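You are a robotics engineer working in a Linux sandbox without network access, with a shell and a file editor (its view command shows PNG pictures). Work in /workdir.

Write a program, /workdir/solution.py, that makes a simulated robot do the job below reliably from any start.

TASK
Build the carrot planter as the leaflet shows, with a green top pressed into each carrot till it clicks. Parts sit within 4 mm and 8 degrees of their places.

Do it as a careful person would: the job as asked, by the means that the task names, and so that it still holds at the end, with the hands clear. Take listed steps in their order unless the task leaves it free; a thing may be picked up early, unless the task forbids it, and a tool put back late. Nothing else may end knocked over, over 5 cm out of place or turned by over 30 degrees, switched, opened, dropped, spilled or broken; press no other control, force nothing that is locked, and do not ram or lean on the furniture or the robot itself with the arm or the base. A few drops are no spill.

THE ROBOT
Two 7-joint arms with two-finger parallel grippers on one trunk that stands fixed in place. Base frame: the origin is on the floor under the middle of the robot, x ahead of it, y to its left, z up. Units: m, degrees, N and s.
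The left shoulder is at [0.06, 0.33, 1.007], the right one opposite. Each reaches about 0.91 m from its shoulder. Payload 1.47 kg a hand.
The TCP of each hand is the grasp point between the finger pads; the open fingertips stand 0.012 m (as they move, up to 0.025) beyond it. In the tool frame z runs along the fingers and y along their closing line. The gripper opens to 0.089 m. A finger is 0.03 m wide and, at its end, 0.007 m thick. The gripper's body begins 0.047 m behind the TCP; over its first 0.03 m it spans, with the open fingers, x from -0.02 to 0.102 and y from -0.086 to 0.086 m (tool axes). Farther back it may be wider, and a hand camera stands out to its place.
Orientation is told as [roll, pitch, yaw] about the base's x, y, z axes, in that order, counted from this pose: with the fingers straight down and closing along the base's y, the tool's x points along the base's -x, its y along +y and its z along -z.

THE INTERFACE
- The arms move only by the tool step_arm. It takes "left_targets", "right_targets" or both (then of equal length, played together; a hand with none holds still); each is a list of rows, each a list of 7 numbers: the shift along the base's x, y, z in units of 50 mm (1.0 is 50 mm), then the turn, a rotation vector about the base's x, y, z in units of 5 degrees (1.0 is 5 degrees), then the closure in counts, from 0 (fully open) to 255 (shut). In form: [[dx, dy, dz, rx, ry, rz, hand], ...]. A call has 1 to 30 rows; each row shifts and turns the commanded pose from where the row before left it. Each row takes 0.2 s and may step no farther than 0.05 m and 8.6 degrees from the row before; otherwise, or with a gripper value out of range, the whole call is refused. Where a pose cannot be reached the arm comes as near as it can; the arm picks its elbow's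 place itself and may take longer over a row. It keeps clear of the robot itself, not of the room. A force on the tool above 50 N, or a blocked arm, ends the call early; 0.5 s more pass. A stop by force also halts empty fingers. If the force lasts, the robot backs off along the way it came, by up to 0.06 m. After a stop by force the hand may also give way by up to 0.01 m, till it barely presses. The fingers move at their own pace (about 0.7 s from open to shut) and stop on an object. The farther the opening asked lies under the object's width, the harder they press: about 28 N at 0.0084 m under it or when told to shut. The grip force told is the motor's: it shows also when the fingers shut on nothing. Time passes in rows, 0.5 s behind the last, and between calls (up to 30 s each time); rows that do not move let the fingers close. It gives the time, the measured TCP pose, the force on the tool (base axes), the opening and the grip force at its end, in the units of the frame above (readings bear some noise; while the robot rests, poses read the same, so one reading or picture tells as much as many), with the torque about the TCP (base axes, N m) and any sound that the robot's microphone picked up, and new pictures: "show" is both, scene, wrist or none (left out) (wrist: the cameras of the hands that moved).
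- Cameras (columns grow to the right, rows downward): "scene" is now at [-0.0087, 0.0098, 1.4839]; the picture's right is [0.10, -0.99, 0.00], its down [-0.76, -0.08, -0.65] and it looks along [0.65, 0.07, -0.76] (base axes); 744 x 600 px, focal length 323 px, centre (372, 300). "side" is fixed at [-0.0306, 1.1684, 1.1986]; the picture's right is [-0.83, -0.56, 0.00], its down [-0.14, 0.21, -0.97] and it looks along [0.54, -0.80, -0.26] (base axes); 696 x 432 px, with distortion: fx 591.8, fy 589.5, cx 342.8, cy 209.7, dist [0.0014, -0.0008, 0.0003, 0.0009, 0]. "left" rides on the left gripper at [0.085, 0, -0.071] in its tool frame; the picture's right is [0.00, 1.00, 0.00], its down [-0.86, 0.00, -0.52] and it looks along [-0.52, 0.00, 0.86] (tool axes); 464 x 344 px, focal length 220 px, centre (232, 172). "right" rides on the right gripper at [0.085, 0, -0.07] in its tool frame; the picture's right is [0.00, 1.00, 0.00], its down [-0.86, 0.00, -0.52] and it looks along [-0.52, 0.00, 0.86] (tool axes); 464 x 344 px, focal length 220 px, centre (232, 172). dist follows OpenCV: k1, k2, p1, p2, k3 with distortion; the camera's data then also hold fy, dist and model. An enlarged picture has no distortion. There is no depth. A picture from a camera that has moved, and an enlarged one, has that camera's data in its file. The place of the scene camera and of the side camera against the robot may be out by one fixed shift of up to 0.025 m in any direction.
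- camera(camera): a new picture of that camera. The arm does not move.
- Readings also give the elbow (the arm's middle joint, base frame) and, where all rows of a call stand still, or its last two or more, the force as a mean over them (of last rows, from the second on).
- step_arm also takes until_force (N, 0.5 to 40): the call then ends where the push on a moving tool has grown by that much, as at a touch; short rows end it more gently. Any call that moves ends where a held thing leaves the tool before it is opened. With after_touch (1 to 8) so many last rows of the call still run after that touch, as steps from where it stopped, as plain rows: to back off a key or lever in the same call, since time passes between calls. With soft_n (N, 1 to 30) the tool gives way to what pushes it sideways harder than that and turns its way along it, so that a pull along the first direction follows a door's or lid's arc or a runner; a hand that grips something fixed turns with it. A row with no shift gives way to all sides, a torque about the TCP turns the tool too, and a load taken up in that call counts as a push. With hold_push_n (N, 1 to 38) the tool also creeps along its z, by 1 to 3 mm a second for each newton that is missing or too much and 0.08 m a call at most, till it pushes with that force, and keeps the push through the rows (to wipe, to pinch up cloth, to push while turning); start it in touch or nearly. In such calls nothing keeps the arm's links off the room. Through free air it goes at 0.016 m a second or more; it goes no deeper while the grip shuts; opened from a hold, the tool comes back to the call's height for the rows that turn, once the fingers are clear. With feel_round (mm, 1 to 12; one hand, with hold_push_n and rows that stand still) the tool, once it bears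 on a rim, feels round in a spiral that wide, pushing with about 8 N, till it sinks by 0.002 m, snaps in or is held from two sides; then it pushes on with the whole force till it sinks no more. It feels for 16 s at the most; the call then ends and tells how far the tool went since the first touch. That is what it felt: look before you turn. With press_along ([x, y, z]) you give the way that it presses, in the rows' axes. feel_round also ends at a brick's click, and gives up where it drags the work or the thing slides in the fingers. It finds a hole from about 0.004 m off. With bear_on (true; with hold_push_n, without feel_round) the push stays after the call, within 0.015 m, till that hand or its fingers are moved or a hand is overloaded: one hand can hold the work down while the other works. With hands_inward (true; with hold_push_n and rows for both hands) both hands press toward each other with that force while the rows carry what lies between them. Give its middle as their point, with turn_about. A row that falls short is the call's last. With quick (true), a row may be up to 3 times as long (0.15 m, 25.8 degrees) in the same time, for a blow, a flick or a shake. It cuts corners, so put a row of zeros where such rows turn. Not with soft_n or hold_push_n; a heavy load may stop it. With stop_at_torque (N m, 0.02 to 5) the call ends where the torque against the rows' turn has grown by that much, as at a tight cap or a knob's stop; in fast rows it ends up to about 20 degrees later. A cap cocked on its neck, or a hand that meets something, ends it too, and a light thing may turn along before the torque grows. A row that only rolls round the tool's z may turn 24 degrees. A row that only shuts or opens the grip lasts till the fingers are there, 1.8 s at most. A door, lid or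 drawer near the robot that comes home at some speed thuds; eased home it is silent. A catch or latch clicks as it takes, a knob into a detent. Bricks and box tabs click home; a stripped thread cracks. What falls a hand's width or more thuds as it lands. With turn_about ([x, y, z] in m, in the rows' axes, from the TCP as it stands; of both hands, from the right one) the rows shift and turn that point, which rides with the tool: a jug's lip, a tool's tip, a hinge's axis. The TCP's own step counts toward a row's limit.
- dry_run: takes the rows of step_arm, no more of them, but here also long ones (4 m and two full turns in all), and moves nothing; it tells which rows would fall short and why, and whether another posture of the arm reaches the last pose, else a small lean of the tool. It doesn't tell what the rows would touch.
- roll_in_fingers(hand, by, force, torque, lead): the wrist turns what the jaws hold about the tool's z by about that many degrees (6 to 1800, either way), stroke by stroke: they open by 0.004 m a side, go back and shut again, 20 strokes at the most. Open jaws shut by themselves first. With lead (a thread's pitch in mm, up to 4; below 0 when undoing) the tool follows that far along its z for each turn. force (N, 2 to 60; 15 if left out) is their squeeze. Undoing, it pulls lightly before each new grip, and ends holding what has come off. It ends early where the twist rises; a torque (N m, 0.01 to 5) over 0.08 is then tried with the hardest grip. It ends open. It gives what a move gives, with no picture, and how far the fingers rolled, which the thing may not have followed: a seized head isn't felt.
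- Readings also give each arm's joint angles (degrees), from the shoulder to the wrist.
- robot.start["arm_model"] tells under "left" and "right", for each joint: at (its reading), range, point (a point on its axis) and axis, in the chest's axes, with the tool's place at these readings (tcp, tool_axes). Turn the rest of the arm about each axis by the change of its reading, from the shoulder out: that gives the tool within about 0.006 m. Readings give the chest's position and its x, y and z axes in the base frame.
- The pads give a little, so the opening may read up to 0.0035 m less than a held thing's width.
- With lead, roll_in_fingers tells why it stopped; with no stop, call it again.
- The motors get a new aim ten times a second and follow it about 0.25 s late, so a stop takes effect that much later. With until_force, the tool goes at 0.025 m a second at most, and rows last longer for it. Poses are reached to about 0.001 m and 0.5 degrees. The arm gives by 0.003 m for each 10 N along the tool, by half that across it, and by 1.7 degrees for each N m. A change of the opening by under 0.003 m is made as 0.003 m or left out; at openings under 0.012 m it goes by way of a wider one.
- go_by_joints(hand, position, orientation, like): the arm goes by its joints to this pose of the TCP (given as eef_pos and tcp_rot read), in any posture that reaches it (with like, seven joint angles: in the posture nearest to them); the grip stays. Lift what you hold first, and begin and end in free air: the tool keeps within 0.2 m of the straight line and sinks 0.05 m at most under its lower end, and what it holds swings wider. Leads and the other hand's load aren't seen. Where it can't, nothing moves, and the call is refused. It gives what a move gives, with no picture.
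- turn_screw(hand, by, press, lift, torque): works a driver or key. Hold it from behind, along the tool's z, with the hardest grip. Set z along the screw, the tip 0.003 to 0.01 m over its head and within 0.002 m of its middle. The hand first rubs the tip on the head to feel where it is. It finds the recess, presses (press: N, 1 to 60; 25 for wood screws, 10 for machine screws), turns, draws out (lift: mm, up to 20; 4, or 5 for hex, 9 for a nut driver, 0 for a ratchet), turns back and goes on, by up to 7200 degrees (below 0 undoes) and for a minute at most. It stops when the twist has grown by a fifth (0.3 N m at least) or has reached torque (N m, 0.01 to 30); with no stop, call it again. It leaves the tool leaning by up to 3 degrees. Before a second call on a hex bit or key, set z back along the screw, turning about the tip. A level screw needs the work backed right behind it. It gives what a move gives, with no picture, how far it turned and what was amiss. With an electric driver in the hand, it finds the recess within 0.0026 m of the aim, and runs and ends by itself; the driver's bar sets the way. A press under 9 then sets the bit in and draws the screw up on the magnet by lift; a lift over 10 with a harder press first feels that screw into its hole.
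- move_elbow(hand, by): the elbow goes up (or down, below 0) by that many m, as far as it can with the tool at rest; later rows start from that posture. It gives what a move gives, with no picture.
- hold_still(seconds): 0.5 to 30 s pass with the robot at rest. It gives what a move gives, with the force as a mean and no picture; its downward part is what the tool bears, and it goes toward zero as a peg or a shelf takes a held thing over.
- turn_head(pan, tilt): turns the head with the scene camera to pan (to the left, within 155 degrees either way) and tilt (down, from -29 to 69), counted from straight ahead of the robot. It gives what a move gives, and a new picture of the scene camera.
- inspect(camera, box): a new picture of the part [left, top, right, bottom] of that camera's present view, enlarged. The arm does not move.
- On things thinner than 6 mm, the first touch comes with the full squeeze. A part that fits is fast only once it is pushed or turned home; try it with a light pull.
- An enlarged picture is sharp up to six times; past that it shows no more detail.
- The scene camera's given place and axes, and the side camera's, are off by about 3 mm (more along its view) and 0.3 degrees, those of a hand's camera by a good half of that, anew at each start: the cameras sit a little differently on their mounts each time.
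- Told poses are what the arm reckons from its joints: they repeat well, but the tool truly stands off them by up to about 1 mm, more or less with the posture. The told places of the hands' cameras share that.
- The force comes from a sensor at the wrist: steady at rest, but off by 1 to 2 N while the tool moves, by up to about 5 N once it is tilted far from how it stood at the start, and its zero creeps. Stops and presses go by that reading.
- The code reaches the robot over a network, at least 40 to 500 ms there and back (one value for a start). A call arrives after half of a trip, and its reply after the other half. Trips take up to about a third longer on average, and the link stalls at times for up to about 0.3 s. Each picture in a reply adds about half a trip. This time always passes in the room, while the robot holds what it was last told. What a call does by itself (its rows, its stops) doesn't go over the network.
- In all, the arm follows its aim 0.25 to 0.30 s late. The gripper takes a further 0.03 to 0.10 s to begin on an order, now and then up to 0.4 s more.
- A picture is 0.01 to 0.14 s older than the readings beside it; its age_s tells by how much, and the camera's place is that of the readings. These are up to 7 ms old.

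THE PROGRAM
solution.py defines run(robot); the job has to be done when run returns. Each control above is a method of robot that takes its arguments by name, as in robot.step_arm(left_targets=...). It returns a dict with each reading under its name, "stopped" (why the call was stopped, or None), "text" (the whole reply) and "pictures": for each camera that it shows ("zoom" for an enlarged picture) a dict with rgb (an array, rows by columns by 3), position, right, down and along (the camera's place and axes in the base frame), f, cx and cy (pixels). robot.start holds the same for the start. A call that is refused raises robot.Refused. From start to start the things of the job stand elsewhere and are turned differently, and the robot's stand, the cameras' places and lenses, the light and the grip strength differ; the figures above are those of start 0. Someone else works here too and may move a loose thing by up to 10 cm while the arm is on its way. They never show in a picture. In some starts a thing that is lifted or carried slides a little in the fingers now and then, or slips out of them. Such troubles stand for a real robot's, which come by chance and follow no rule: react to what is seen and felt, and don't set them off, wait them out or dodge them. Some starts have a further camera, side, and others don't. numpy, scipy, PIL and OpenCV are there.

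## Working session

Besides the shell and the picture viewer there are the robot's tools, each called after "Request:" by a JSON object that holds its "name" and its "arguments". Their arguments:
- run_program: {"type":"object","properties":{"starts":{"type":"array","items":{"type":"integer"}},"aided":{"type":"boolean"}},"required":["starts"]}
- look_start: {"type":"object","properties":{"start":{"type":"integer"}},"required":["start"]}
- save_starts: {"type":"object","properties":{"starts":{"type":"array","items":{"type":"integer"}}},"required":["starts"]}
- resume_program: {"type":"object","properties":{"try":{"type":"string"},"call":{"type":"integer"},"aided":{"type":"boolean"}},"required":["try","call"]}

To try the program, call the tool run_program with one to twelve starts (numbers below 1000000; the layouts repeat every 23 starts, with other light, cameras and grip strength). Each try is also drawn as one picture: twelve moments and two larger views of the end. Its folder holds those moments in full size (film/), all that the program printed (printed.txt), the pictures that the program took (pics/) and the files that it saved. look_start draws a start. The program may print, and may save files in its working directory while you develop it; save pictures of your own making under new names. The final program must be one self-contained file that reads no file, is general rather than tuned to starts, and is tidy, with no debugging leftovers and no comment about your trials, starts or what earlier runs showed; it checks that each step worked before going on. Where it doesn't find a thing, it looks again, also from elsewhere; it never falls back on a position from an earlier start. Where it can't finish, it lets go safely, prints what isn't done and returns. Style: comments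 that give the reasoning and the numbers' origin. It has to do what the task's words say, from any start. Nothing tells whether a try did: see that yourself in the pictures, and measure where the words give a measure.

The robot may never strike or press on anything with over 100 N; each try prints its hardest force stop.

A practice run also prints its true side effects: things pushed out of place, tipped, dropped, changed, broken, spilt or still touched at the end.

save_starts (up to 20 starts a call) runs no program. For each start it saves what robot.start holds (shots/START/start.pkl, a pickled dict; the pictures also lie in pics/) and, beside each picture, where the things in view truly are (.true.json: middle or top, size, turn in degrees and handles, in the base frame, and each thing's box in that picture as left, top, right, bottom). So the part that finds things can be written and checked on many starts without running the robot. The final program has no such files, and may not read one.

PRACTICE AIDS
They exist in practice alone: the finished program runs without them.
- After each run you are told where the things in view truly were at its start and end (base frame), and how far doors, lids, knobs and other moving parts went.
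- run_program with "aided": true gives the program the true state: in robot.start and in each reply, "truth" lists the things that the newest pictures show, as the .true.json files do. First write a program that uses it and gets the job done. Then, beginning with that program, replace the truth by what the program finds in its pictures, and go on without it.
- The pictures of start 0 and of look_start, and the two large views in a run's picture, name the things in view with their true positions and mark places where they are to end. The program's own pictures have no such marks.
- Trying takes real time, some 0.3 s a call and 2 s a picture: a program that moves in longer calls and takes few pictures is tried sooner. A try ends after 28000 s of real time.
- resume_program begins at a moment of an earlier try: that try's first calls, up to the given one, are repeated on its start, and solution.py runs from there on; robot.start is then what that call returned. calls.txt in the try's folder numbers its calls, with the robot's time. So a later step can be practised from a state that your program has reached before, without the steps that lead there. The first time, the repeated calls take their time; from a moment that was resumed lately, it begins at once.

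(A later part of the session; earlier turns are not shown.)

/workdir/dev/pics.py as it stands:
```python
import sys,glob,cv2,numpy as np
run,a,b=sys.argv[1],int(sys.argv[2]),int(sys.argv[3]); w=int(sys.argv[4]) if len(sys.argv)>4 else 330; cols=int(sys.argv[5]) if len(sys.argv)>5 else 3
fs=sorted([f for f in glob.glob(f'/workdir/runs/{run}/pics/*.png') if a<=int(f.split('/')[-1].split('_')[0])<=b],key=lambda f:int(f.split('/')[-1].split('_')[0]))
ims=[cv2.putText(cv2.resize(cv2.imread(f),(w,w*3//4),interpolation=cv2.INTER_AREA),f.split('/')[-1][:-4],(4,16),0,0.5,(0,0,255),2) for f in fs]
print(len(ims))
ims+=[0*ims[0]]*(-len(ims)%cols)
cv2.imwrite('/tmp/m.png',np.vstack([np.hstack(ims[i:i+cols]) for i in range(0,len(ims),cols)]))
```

```bash
cd /workdir/dev && python calls.py 037_start40 296 324 | cut -c1-250; cd ..; python dev/pics.py 037_start40 300 322 420 4; ls runs/037_start40 runs/037_start40/film
```

```text
298 step l t595.4 at [-10.5 98.5 157.3] n1 ask [0. 0. 0.] [0. 0. 0.] got [ 0.1 -0.5 0.6] [-0.1 -0. 0. ] F[0.5 0.2 0.2] o0.0
299 go_b l t598.2 at [ 16.8 218.8 176.3] q [-18. 33. 33. 91. -13. 43. 92.] dq 1.2 F[ 0.6 0.1 -0.2] o0.0
300 go_b l t600.6 at [ 40.6 403.3 92.8] q [-51. 55. 56. 96. -79. 33. 82.] dq 3.5 F[-0.3 -0.1 0.1] o0.0
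303 step l t604.7 at [ 51.3 406.1 76.8] n5 ask [ 10.7 1.7 -16.9] [ 0. 0. -0.] got [ 10.7 2.8 -16. ] [-0. 0.1 0.1] until=8 F[-0.1 -0. -0.2] o0.0
304 step l t610.0 at [ 69.8 409.1 46.6] n22 ask [ 18.6 2.7 -29.6] [0. 0. 0.] got [ 18.6 3. -30.2] [0. 0. 0.] until=2.5 F[ 0.3 -0.1 0.1] o0.0
305 step l t616.7 at [ 5. 441.2 46.5] n29 ask [-64.6 32.4 0. ] [0. 0. 0.] got [-64.8 32.1 -0.1] [-0.1 -0.1 -0. ] until=5 F[ 0.2 -0.1 0.6] o0.0
306 step l t619.8 at [-19.7 434.8 93.1] n11 ask [-24.7 -6.6 46.5] [ 0. -0. -0.] got [-24.8 -6.4 46.6] [0. 0. 0.] until=8 F[ 0.2 0.1 -0.1] o0.0
309 step l t652.4 at [-19.6 434.7 92.9] n1 ask [0. 0. 0.] [0. 0. 0.] got [ 0.1 -0.1 -0.2] [0.1 0.1 0. ] F[ 0. -0.1 -0. ] o0.0
310 go_b l t654.5 at [-71.7 380.1 82.1] q [-53. 53. 65. 96. -52. 67. 33.] dq 3.2 F[0.4 0. 0.2] o0.0
313 step l t657.9 at [-72.8 379.4 61.4] n5 ask [ -0.9 -0.5 -20. ] [-0. 0. -0.] got [ -1.1 -0.7 -20.7] [0. 0. 0.] until=8 F[ 0. -0. 0.3] o0.0
314 step l t663.2 at [-72.6 379.6 26.5] n22 ask [ -0. 0. -35.] [0. 0. 0.] got [ 0.2 0.2 -34.9] [ 0. -0. 0.1] until=2.5 F[-0.1 0.2 -0.1] o0.0
315 step l t669.2 at [-42.9 433.9 26.7] n25 ask [29.5 54.3 0. ] [0. 0. 0.] got [29.7 54.2 0.2] [0. 0. 0.] until=5 F[ 0.1 -0.1 -0.4] o0.0
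316 step l t672.5 at [-45. 430.2 82.1] n12 ask [-2.3 -4.3 55. ] [ 0. 0. -0.] got [-2.1 -3.6 55.4] [0. 0. 0.] until=8 F[ 0.1 0.1 -0.4] o0.0
319 step l t675.4 at [-45.2 430.3 81.8] n1 ask [0. 0. 0.] [0. 0. 0.] got [-0.2 0.1 -0.3] [0. 0. 0.] F[0.1 0.3 0. ] o6.1
320 go_b r t677.8 at [-143.5 -50.7 432.6] q [ -8. -9. 20. 113. 71. 60. 92.] dq 0.7 F[-0.4 0.1 0.7] o14.7
321 go_b r t681.0 at [-348.4 -341.9 585.4] q [ -2. -40. 1. 95. 1. 100. 89.] dq 1.7 F[-0. 0.3 0.2] o14.7
322 step l t683.0 at [-45.2 430.1 81.8] n1 ask [0. 0. 0.] [0. 0. 0.] got [ 0.1 0.1 -0. ] [0. 0. 0.] F[ 0.4 0.1 -0.2] o88.8
323 go_b l t685.6 at [-67.3 269.4 152.5] q [-62. 47. 77. 110. -44. 47. -31.] dq 2.4 F[-0.1 0.2 0.3] o88.8
324 go_b l t687.4 at [-128.8 166. 188. ] q [-71. 44. 89. 128. -44. 33. -68.] dq 0.6 F[-0.1 0.2 -0.2] o88.8
5
runs/037_start40:
calls.txt
film
film.png
log.pkl
pics
printed.txt
solution.py
states.pkl

runs/037_start40/film:
00_0s.png
01_29s.png
02_92s.png
03_134s.png
04_187s.png
05_263s.png
06_410s.png
07_564s.png
08_764s.png
09_896s.png
10_1049s.png
11_1214s.png
```

View /tmp/m.png

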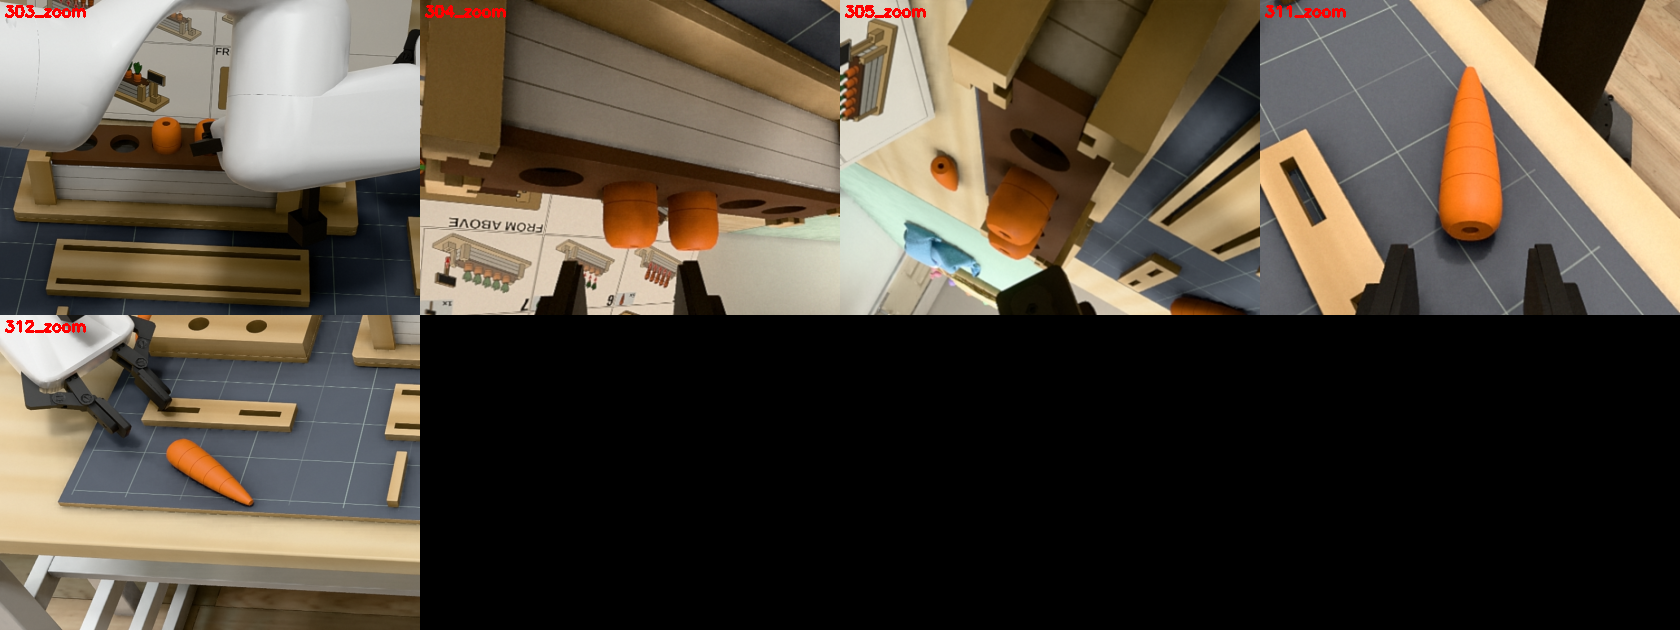

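```bash
cd /workdir && cat dev/pics.py; ls runs/037_start40/pics | tr '\n' ' ' | cut -c1-3000; echo; sed -n 296,322p runs/037_start40/calls.txt | cut -c1-160; cat dev/drv_common.py
```

```text
import sys,glob,cv2,numpy as np
run,a,b=sys.argv[1],int(sys.argv[2]),int(sys.argv[3]); w=int(sys.argv[4]) if len(sys.argv)>4 else 330; cols=int(sys.argv[5]) if len(sys.argv)>5 else 3
fs=sorted([f for f in glob.glob(f'/workdir/runs/{run}/pics/*.png') if a<=int(f.split('/')[-1].split('_')[0])<=b],key=lambda f:int(f.split('/')[-1].split('_')[0]))
ims=[cv2.putText(cv2.resize(cv2.imread(f),(w,w*3//4),interpolation=cv2.INTER_AREA),f.split('/')[-1][:-4],(4,16),0,0.5,(0,0,255),2) for f in fs]
print(len(ims))
ims+=[0*ims[0]]*(-len(ims)%cols)
cv2.imwrite('/tmp/m.png',np.vstack([np.hstack(ims[i:i+cols]) for i in range(0,len(ims),cols)]))
000_left.json 000_left.png 000_right.json 000_right.png 000_scene.json 000_scene.png 000_side.json 000_side.png 001_scene.json 001_scene.png 002_left.json 002_left.png 003_right.json 003_right.png 009_zoom.json 009_zoom.png 013_left.json 013_left.png 016_left.json 016_left.png 019_left.json 019_left.png 023_left.json 023_left.png 028_right.json 028_right.png 030_right.json 030_right.png 034_right.json 034_right.png 038_right.json 038_right.png 041_zoom.json 041_zoom.png 042_zoom.json 042_zoom.png 043_zoom.json 043_zoom.png 051_zoom.json 051_zoom.png 052_zoom.json 052_zoom.png 065_zoom.json 065_zoom.png 066_zoom.json 066_zoom.png 068_zoom.json 068_zoom.png 070_zoom.json 070_zoom.png 071_zoom.json 071_zoom.png 072_zoom.json 072_zoom.png 084_zoom.json 084_zoom.png 085_zoom.json 085_zoom.png 086_zoom.json 086_zoom.png 093_zoom.json 093_zoom.png 094_zoom.json 094_zoom.png 108_zoom.json 108_zoom.png 109_zoom.json 109_zoom.png 110_zoom.json 110_zoom.png 112_zoom.json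 112_zoom.png 113_zoom.json 113_zoom.png 114_zoom.json 114_zoom.png 123_zoom.json 123_zoom.png 124_zoom.json 124_zoom.png 125_zoom.json 125_zoom.png 130_zoom.json 130_zoom.png 131_zoom.json 131_zoom.png 147_zoom.json 147_zoom.png 148_zoom.json 148_zoom.png 149_zoom.json 149_zoom.png 152_zoom.json 152_zoom.png 153_zoom.json 153_zoom.png 154_zoom.json 154_zoom.png 164_zoom.json 164_zoom.png 165_zoom.json 165_zoom.png 174_zoom.json 174_zoom.png 175_zoom.json 175_zoom.png 189_zoom.json 189_zoom.png 190_zoom.json 190_zoom.png 191_zoom.json 191_zoom.png 193_zoom.json 193_zoom.png 194_zoom.json 194_zoom.png 195_zoom.json 195_zoom.png 202_zoom.json 202_zoom.png 208_zoom.json 208_zoom.png 209_zoom.json 209_zoom.png 223_zoom.json 223_zoom.png 224_zoom.json 224_zoom.png 225_zoom.json 225_zoom.png 227_zoom.json 227_zoom.png 228_zoom.json 228_zoom.png 229_zoom.json 229_zoom.png 238_zoom.json 238_zoom.png 239_zoom.json 239_zoom.png 240_zoom.json 240_zoom.png 244_zoom.json 244_zoom.png 245_zoom.json 245_zoom.png 256_zoom.json 256_zoom.png 257_zoom.json 257_zoom.png 258_zoom.json 258_zoom.png 260_zoom.json 260_zoom.png 261_zoom.json 261_zoom.png 262_zoom.json 262_zoom.png 269_zoom.json 269_zoom.png 270_zoom.json 270_zoom.png 271_zoom.json 271_zoom.png 277_zoom.json 277_zoom.png 278_zoom.json 278_zoom.png 288_zoom.json 288_zoom.png 289_zoom.json 289_zoom.png 290_zoom.json 290_zoom.png 293_zoom.json 293_zoom.png 294_zoom.json 294_zoom.png 303_zoom.json 303_zoom.png 304_zoom.json 304_zoom.png 305_zoom.json 305_zoom.png 311_zoom.json 311_zoom.png 312_zoom.json 312_zoom.png 325_zoom.json 325_zoom.png 326_zoom.json 326_zoom.png 327_zoom.json 327_zoom.png 329_zoom.json 329_zoom.png 330_zoom.json 330_zoom.png 331_zoom.json 331_zoom.png 337_zoom.json 337_zoom.png 338_zoom.json 338_zoom.png 339_zoom.json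 339_zoom.png 345_zoom.json 345_zoom.png 346_zoom.json 346_zoom.png 351_zoom.json 351_zoom.png 352_zoom.json 352_zoom.png 356_zoom.json 356_zoom.png 357_zoom.json 357_zoom.png 362_zoom.json 362_zoom.png 363_zoom.json 

296 563.1 s inspect
297 563.7 s inspect
298 595.4 s step_arm
299 598.2 s go_by_joints
300 600.6 s go_by_joints
301 601.0 s inspect
302 601.6 s inspect
303 604.7 s step_arm
304 610.0 s step_arm
305 616.7 s step_arm
306 619.8 s step_arm
307 620.3 s inspect
308 621.0 s inspect
309 652.4 s step_arm
310 654.5 s go_by_joints
311 655.0 s inspect
312 655.6 s inspect
313 657.9 s step_arm
314 663.2 s step_arm
315 669.2 s step_arm
316 672.5 s step_arm
317 672.9 s inspect
318 673.6 s inspect
319 675.4 s step_arm
320 677.8 s go_by_joints
321 681.0 s go_by_joints
322 683.0 s step_arm


# ---- development driver
import pickle, time, traceback
np.set_printoptions(precision=2, suppress=True, linewidth=200)
LOG = []; LAST = [None]
_call = Rig.call
def call(self, control, **kw):
    t = time.time()
    try: r = _call(self, control, **kw)
    except Setback as e:
        if "no way" not in str(e): print("REFUSED", len(LOG) + 1, e)
        LOG.append((control, kw, {}, 0))
        raise
    for p in (r.get("pictures") or {}).values(): LAST[0] = p
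    LOG.append((control, kw, {k: v for k, v in r.items() if k != "pictures"}, time.time() - t))
    if r.get("stopped") and "as much as was asked" not in r["stopped"]: print("STOP", len(LOG), control, r["stopped"])
    known = ("t:", "left", "right", "chest", "head pan", "stops so", "stopped", "hardest")
    extra = [l for l in r["text"].split("\n") if not l.startswith(known)] if "left_eef_pos" in r else []
    if extra: print("   TEXT", len(LOG), extra)
    return r
Rig.call = call
VIEWS = []
_photo = Rig.photograph
def photograph(self, camera, *a, **k):
    v = _photo(self, camera, *a, **k)
    v.number = len(LOG)
    VIEWS.append(dict(n=len(LOG), camera=camera, T=v.T, picture=dict(LAST[0], rgb=cv2.imencode(".jpg", np.asarray(LAST[0]["rgb"], np.uint8)[..., ::-1], [cv2.IMWRITE_JPEG_QUALITY, 96, cv2.IMWRITE_JPEG_SAMPLING_FACTOR, cv2.IMWRITE_JPEG_SAMPLING_FACTOR_444])[1].tobytes()), robot_solids=v.cover, balance=self.calibration.balance(camera), base=self.calibration.base.copy(), mounts=dict(self.calibration.mounts),
                      parts=[(p.kind.name, p.T) for p in self.parts], tools={h: self.tool(h) for h in HANDS}))
    return v
Rig.photograph = photograph
def save():
    pickle.dump((LOG, VIEWS), open("log.pkl", "wb"))
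    pickle.dump(STATES, open("states.pkl", "wb"))
    print("calls", len(LOG), "real in calls", round(sum(l[3] for l in LOG)), "cpu", round(time.process_time()))
RIG = [None]
NAMES = {'carrot top': TOP, 'long side panel': SIDE_PANEL, 'short end panel': END_PANEL, 'soil board': SOIL, 'garden sign': SIGN, 'wooden carrot': CARROT}
def say(*a): print(f"  [{len(LOG)}]", *[round(float(x), 2) if isinstance(x, float) else x for x in a])
def true_of(kind, T):
    best = None
    for l in LOG[::-1][:3]:
        th = l[2].get("truth") or []
        for t in (th["things"] if isinstance(th, dict) else th):
            if NAMES.get(t["name"]) is kind:
                d = apply(T, kind.middle) - apply(RIG[0].calibration.base, 1000 * np.array(t["centre"]))
                if best is None or np.linalg.norm(d) < np.linalg.norm(best[0]): best = d, t.get("tilt")
    return best if best and np.linalg.norm(best[0]) < 40 else ""
def note(what, part, T, share):
    say(what, part.kind.name, T[:3, 3].round(1), f"tilt {angle(T[:3, 2], EZ):.1f} share {share:.2f} moved", (T[:3, 3] - part.T[:3, 3]).round(1), Rotation.from_matrix(T[:3, :3] @ part.T[:3, :3].T).as_rotvec(degrees=True).round(1), "err", *true_of(part.kind, T))
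def desc(m):
    if isinstance(m, Shove): return f"SHOVE {m.part.kind.name} {m.part.middle.round()} by {m.stroke.round()} t{angle(m.start[:3,2],-EZ):.0f} turn {difference(m.goal,m.part.T)[1]:.0f} c{m.cost:.0f}"
    pk = m.part.T @ m.turn @ m.grasp; pt = m.goal @ m.grasp; pad = apply(inv(m.grasp), m.pinch.spot)
    return "ASIDE " * (m.place is None) + f"{m.part.kind.name} {m.part.middle.round()} {m.hand[0]} w{m.pinch.width:.0f} d{fingertip(m.pinch.width)-pad[2]:.1f} o{pad[0]:.0f} tilt {angle(pk[:3,2],-EZ):.0f}>{angle(pt[:3,2],-EZ):.0f} az{np.degrees(np.arctan2(pt[1,2],pt[0,2])):.0f} slide {m.slide:.0f} cost {m.cost:.1f}"
STATES = {}
KINDS = {k.name: k for k in NAMES.values()}
def snapshot(rig):
    import copy
    STATES[len(LOG)] = copy.deepcopy(dict(cal=vars(rig.calibration), parts=[dict(vars(p), kind=p.kind.name, tries=[]) for p in rig.parts], room=rig.room, aims=rig.aims, closure=rig.closure,
        held={h: (rig.parts.index(p), s) for h, (p, s) in rig.held.items()}))
    STATES["lenses"] = rig.lenses
    if len(LOG) > LIMIT and not rig.held: raise RuntimeError("limit")
def restore(robot, run, n):
    S = pickle.load(open(f"/workdir/runs/{run}/states.pkl", "rb")); s = S[n]
    parts = []
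    for d in s["parts"]:
        parts.append(Part(KINDS[d["kind"]], None)); vars(parts[-1]).update(dict(d, kind=KINDS[d["kind"]], tries=[]))
    for p in parts:
        if p.place is not None: p.place = min(PLACES[p.kind], key=lambda T: difference(T, p.place)[0])
    robot.start["pictures"] = S["lenses"]
    if "left_eef_pos" not in robot.start: robot.start.update({k: v for k, v in robot.hold_still(seconds=0.5).items() if k != "pictures"}); n += 1
    rig = RIG[0] = Rig(robot, parts)
    vars(rig.calibration).update(s["cal"]); rig.aims, rig.closure = s["aims"], s["closure"]
    rig.room = s["room"] if "room" in s else np.concatenate([ROOM, placed(pickle.load(open("/workdir/dev/leaflets.pkl", "rb"))[2], LEAFLET)])
    rig.held = {h: (parts[i], seat) for h, (i, seat) in s["held"].items()}
    LOG.extend([("old", {}, {}, 0)] * n)
    return rig
def stocked(part, found):
    if found is None or part.T is not None and difference(found, part.T)[0] > 4: say("stock", part.kind.name, part.T is not None and part.middle.round(), found is not None and apply(found, part.kind.middle).round())
def announce(rig, move): print(len(LOG), desc(move), rig.readings["t"])
_aim = Rig.aim_camera
def aim_camera(self, *a):
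    ok = _aim(self, *a)
    if not ok: say("observer", False)
    return ok
Rig.aim_camera = aim_camera
def fresh(robot, tops):
    """resume without saved state: everything up to the carrots is built, and the tops at these places"""
    for h in HANDS:
        if robot.hold_still(seconds=0.5)[h + "_gripper_force"] > 5:
            robot.step_arm(**{h + "_targets": [[0] * 6 + [170]]}); robot.step_arm(**{h + "_targets": [[0, 0, 0.2, 0, 0, 0, 170]] * 8}); LOG.extend([("old", {}, {}, 0)] * 2)
    robot.start.update(robot.hold_still(seconds=0.5))
    robot.start["pictures"] = {c: robot.camera(camera=c)["pictures"][c] for c in CAMERAS}; LOG.extend([("old", {}, {}, 0)] * 6)
    parts = []
    for kind, places in PLACES.items():
        for i, place in enumerate(places):
            p = Part(kind, None); parts.append(p)
            if kind is SIGN: p.T = pose(SLOTS[SIGN][0])
            elif kind is not TOP or i in tops: p.T = p.place = place; p.clicked = True; p.doubtful = False
    rig = Rig(robot, parts); find_kit(rig)
    return rig
_run = run
_init = Rig.__init__
def init(self, *a): _init(self, *a); RIG[0] = self
Rig.__init__ = init
def run(robot):
    try:
        if RESUME and RESUME[0] == "fresh":
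            LOG.extend([("old", {}, {}, 0)] * RESUME[1]); rig = fresh(robot, RESUME[2]); AFTER(rig); build(rig); print("END", len(open_places(rig)))
        elif RESUME:
            rig = restore(robot, *RESUME); AFTER(rig); build(rig); print("END", len(open_places(rig)))
        else: _run(robot)
    except Exception: print(traceback.format_exc()[-900:])
    finally:
        save()
        print(" " * 1990)
```

```bash
cd /workdir && python dev/sumry.py 037 | cut -c1-200 | head -120
```

```text
037_start13: | 38 side l6 20>20 c4 | 67 side l6 10>10 c4 | 101 end r6 30>30 c18 | 132 end l6 1>0 c13 | 166 soil l58 20>20 c5 | 203 carrot l29 61>30 c8 | 234 carrot r29 58>30 c10 | 265 carrot r29 56>30
037_start22: | 34 side r6 20>20 c5 | 62 side r6 11>10 c3 | 97 end l6 20>20 c15 (119 hand 3v s0.80 [-0.2 0.5 -4. ][0. 0.1 -0.1]) (123 hand 3v s0.76 [0.6 -0. 4.8][-0.1 -0.1 0. ]) | 134 end r6 40>40 c19 
037_start36: | 38 side l6 20>20 c4 | 70 side l6 10>10 c4 | 105 end r6 30>30 c18 | 135 end l6 1>0 c13 | 168 soil l58 20>20 c5 | 198 carrot l29 56>30 c8 | 230 carrot r29 20>70 c10 | 261 carrot l29 57>30
037_start37: {[34] stock carrot False False} | 34 side r6 20>20 c4 (56 miss) | 69 side l6 2>0 c4 | 104 end l6 0>0 c13 | 133 end l6 30>30 c18 | 170 soil r58 10>10 c5 | 207 carrot l29 6>80 c10 | 237 car
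037_start38: | 33 side l6 1>0 c4 | 64 side l6 2>0 c2 | 95 end l6 10>10 c15 | 130 end l6 1>0 c13 | 160 soil l58 0>0 c3 (187 miss) | 203 carrot l29 25>80 c10 | 235 carrot l29 23>70 c12 | 266 carrot l29 
037_start39: | 33 side l6 1>0 c4 | 64 side l6 2>0 c2 | 96 end l6 1>0 c13 | 128 end l6 20>20 c16 | 160 soil l58 0>0 c3 | 188 carrot l29 7>80 c10 | 218 carrot l29 66>20 c10 | 247 carrot l29 21>80 c11 | 
037_start40: | 34 side r6 20>20 c5 | 68 side l6 11>10 c4 | 101 end l6 1>0 c13 | 136 end l6 30>30 c18 (169 seen end 1v -1/6 s0.76 mv[0.1 0.3 0.3]) | 169 soil l58 10>10 c7 | 204 carrot l29 59>30 c9 | 23
037_start41: | 34 side r6 10>10 c5 | 67 side r6 1>0 c3 | 104 end l6 2>0 c13 | 139 end l6 30>30 c16 (158 hand 3v s0.85 [-0.6 0.1 -4.1][0. 0.7 -0. ]) | 171 soil r58 0>0 c4 | 205 carrot l29 9>80 c9 | 233
037_start42: | 35 side l6 2>0 c4 (54 hand 3v s0.88 [-0.2 0.1 -4.6][-0. -0. 0.]) | 66 side l6 1>0 c2 | 99 end l6 2>0 c13 | 135 end l6 1>0 c12 | 163 soil l58 1>0 c4 | 197 carrot l29 0>0 c4 | 229 carrot 
037_start43: | 33 side r6 0>0 c2 | 64 side l6 1>0 c5 | 97 end l6 1>0 c12 | 127 end l6 9>10 c15 | 159 soil l58 0>0 c4 (185 miss) | 198 carrot l29 6>80 c9 | 229 carrot l29 21>80 c11 | 262 carrot l29 49>
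037_start44: | 37 side r6 10>10 c6 | 71 side l6 2>0 c3 | 104 end r6 11>10 c15 | 133 end l6 1>0 c13 | 163 soil r58 0>0 c5 | 201 carrot l29 41>80 c10 | 236 carrot l29 46>40 c10 | 265 carrot l29 52>40 c1
037_start45: {[34] stock side panel [-138. 0. 27.] [-136. -0. 28.]} | 34 side r6 20>20 c5 | 63 side r6 11>10 c4 (86 hand 3v s0.90 [-2.2 0.3 -3.8][-0.1 -0.1 -0.1]) | 98 end l6 20>20 c15 | 128 end r6 40
```

```bash
cd /workdir && cat > dev/vpics.py <<'E'
import sys,pickle,cv2,numpy as np
run,a,b=sys.argv[1],int(sys.argv[2]),int(sys.argv[3]); w=int(sys.argv[4]) if len(sys.argv)>4 else 330; cols=int(sys.argv[5]) if len(sys.argv)>5 else 3
LOG,V=pickle.load(open(f'/workdir/runs/{run}/log.pkl','rb'))
ims=[cv2.putText(cv2.resize(cv2.imdecode(np.frombuffer(v['picture']['rgb'],np.uint8),1),(w,w*3//4),interpolation=cv2.INTER_AREA),f"{v['n']} {v['camera']}",(4,16),0,0.5,(0,0,255),2) for v in V if a<=v['n']<=b]
print(len(ims))
ims+=[0*ims[0]]*(-len(ims)%cols)
cv2.imwrite('/tmp/m.png',np.vstack([np.hstack(ims[i:i+cols]) for i in range(0,len(ims),cols)]))
E
python dev/vpics.py 037_start40 300 320 400 3; grep -h -E "Setback|SHOVE|ASIDE|STOP|TEXT" runs/037_start*/printed.txt | grep -v snap | cut -c1-150 | wc -l; for f in runs/037_start*; do echo == $f; grep -E "Setback|SHOVE|STOP|TEXT" $f/printed.txt | grep -v "heard: snap'" | cut -c1-150; done
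```

```text
8
94
== runs/037_start13
== runs/037_start22
Setback: the soil board has left the fingers
   TEXT 408 ['heard: thud']
Setback: the top has left the fingers
Setback: the top is not where it was
Setback: the top is not where it was
Setback: the top is not where it was
Setback: the top is not where it was
Setback: the top is not where it was
== runs/037_start36
== runs/037_start37
326 SHOVE carrot [ 24. 206.  12.] by [79.  2.  0.] t0 turn 5 c9 660.4
Setback: the fingers met something on their way to the carrot
Setback: the top is not where it was
== runs/037_start38
Setback: the carrot has left the fingers
390 SHOVE carrot [ 97. 162.   5.] by [53. 50.  0.] t1 turn 13 c20 601.8
Setback: the carrot has left the fingers
Setback: the top is not where it was
== runs/037_start39
== runs/037_start40
297 SHOVE carrot [ 12. 403.  13.] by [-65.  32.   0.] t32 turn 37 c10 562.1
308 SHOVE carrot [ -7. 401.  12.] by [29. 54.  0.] t0 turn 39 c9 619.8
   TEXT 316 ['heard: thud, thud, thud']
Setback: the carrot isn't seen where it was left
Setback: the carrot is not where it was
381 SHOVE carrot [136. 347.   5.] by [ 72. -45.   0.] t41 turn 63 c20 804.4
Setback: no carrot is seen that can be taken
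Setback: no carrot is seen that can be taken
Setback: no carrot is seen that can be taken
Setback: no carrot is seen that can be taken
Setback: no carrot is seen that can be taken
Setback: no carrot is seen that can be taken
Setback: no carrot is seen that can be taken
== runs/037_start41
Setback: the top has left the fingers
Setback: the jaws haven't closed well on the top
== runs/037_start42
Setback: the sign is not where it was
== runs/037_start43
Setback: the jaws haven't closed well on the sign
== runs/037_start44
Setback: the sign is not where it was
== runs/037_start45
Setback: the sign has left the fingers
```

View /tmp/m.png

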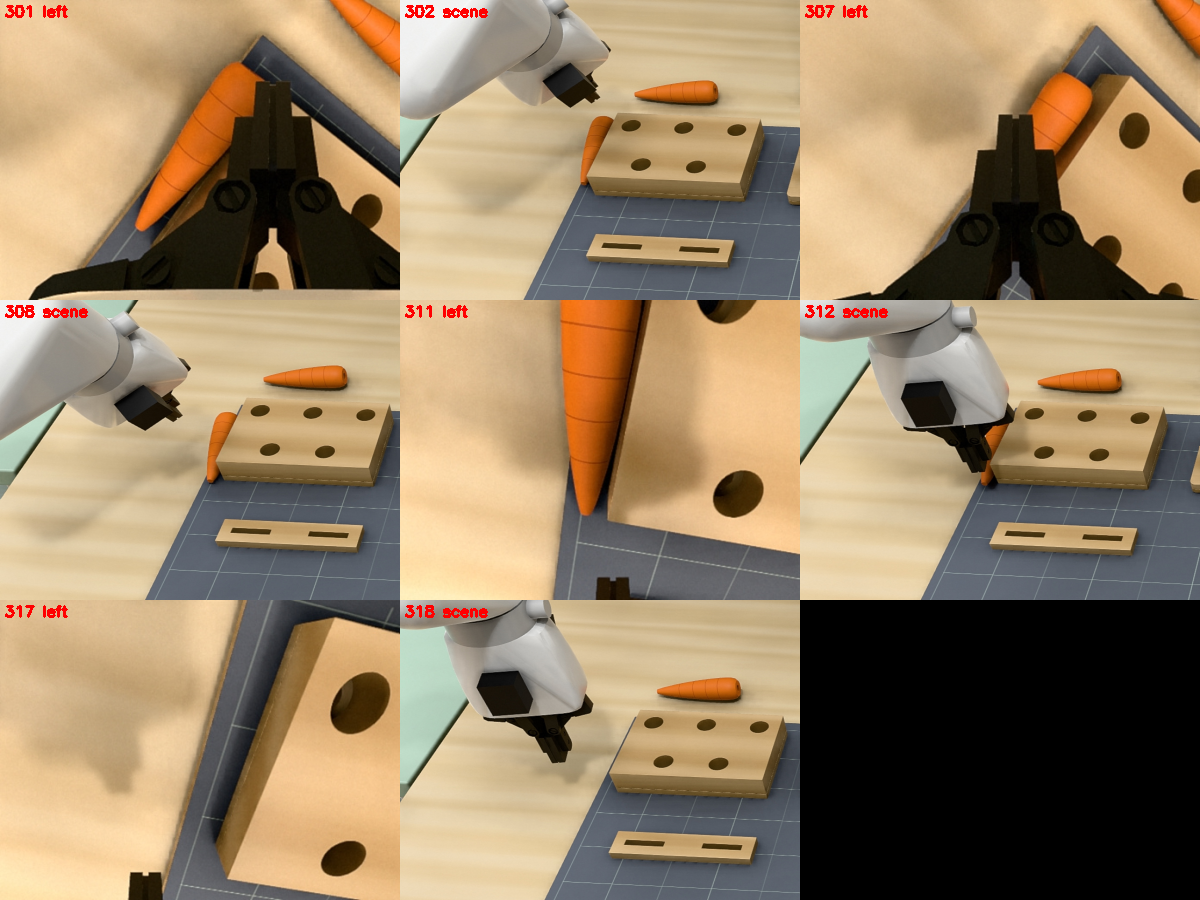

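```bash
cd /workdir; grep -l "plan_shove" dev/*.py | head -20; ls -t dev/*.py | head -12; cat dev/du.py | head -80
```

```text
dev/c36.py
dev/e66.py
dev/e67.py
dev/final_032.py
dev/sol.py
dev/vpics.py
dev/sol.py
dev/d2.py
dev/e74.py
dev/c62.py
dev/e73.py
dev/c61.py
dev/drv_common.py
dev/e72.py
dev/pics.py
dev/c60.py
dev/c59.py
import pickle,glob,time,json,sys
from util import loadpic,montage,truth
from sol import *
np.set_printoptions(precision=2,suppress=True,linewidth=170)
def robot_solids(B,r):
    S=[]
    for h in HANDS:
        F=B@link_frames(h,np.array(r[h+'_joint angles']))
        S+=[placed(T,s) for T,s in zip(F,LINKS[h]+[hand_solids(r[h+'_opening']*1000)])]
    return np.concatenate(S)
def start_views(s):
    st=pickle.load(open(f'/workdir/shots/{s}/start.pkl','rb')); c=Calibration()
    mk=lambda n:View(st['pictures'][n],c.camera_pose(n,st['pictures'][n]),robot_solids(c.base,st))
    K,sc=find_mat(mk('scene')),0; c.base=inv(K)@c.base; V={};sh=[sc]
    for n in c.CAMERAS:
        V[n]=mk(n); sh.append(c.register(n,V[n],KIT.solids,True,spread(7,0.6) if n=='scene' else None))
    return c,V,np.array(sh)
def overlay(view,items,solids=KIT.solids,s=1):
    im=cv2.resize(np.clip(view.rgb,0,255).astype(np.uint8),None,fx=s,fy=s,interpolation=cv2.INTER_CUBIC)
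    for shape,T in items:
        for u,v in view.project(expected_edges(view,shape,T,solids)[0])[0]*s: im[int(v):int(v)+1+(s>1),int(u):int(u)+1+(s>1)]=(255,0,255) if shape is not KIT else (0,255,255)
    return im
def cal_views():
    from util import calpics
    G,K=calpics(); K=K.copy(); K[:3,3]*=1000; V={}
    names=pickle.load(open('/workdir/dev/groups7.pkl','rb'))
    for g,ns in zip(G,names):
        for p,n in zip(g,ns):
            T=pose(1000*p['position'],axes(p['along'],p['right']))
            i=int(n.split('/')[-1][:3])
            V[i]=View(p,T,placed(T@inv(CAMERA_ON_HAND),hand_solids(88.8)) if i<115 else ROOM[:0])
    return V,inv(K)
KINDS={k.name:k for k in (SIDE_PANEL,END_PANEL,SOIL,CARROT,TOP,SIGN)}
NAMES={'carrot top':TOP,'long side panel':SIDE_PANEL,'short end panel':END_PANEL,'soil board':SOIL,'garden sign':SIGN,'wooden carrot':CARROT}
def rundir(r): return sorted(glob.glob(f'/workdir/runs/{r}' if '_' in r else f'/workdir/runs/{r}_*'))[0]
def room(s): return np.concatenate([ROOM,placed(pickle.load(open('/workdir/dev/leaflets2.pkl','rb'))[s],LEAFLET.solids)])
def load_run(r):
    L,D=pickle.load(open(rundir(r)+'/log.pkl','rb'))
    fs=sorted([f for f in glob.glob(rundir(r)+'/pics/*.png') if '/000_' not in f],key=lambda f:int(f.split('/')[-1].split('_')[0]))
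    ns=[i+1 for i,l in enumerate(L) if l[0] in('turn_head','camera','inspect')]
    for d in D:
        if 'picture' not in d: d['file']=fs[ns.index(d['n'])]
        if int(r[:3])<18: d['robot_solids']=np.concatenate([d['robot_solids'],room(int(rundir(r).split('start')[1])%23)])
    return L,D
def run_view(d):
    p=d.get('picture') or loadpic(d['file'])
    if isinstance(p['rgb'],bytes): p=dict(p,rgb=cv2.imdecode(np.frombuffer(p['rgb'],np.uint8),1)[...,::-1])
    v=View(p,d['T'],d['robot_solids'],d['balance']); v.d=d; return v
def label(im,t):
    im=np.ascontiguousarray(im); cv2.putText(im,str(t),(4,16),0,0.55,(255,0,0),2); return im
def small(v,items=(),w=464):
    return label(cv2.resize(overlay(v,items),(w,w*3//4),interpolation=cv2.INTER_AREA),v.d['n'])
import types
def state(run,n):
    S=pickle.load(open(rundir(run)+'/states.pkl','rb'));s=S[n];parts=[]
    for d in s['parts']:
        parts.append(Part(KINDS[d['kind']],None));vars(parts[-1]).update(dict(d,kind=KINDS[d['kind']],tries=[]))
    for p in parts:
        if p.place is not None: p.place=min(PLACES[p.kind],key=lambda T:difference(T,p.place)[0])
    L=pickle.load(open(rundir(run)+'/log.pkl','rb'))[0]
    r=[l[2] for l in L[:n] if 'left_eef_pos' in l[2]] or [l[2] for l in L[::-1] if 'left_eef_pos' in l[2]]
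    rig=Rig(types.SimpleNamespace(start=dict(r[-1],pictures=S['lenses'])),parts)
    rig.room=s['room'] if int(run[:3])>27 else room(int(rundir(run).split('start')[1])%23);vars(rig.calibration).update(s['cal']);rig.held={h:(parts[i],seat) for h,(i,seat) in s['held'].items()}
    return rig
```

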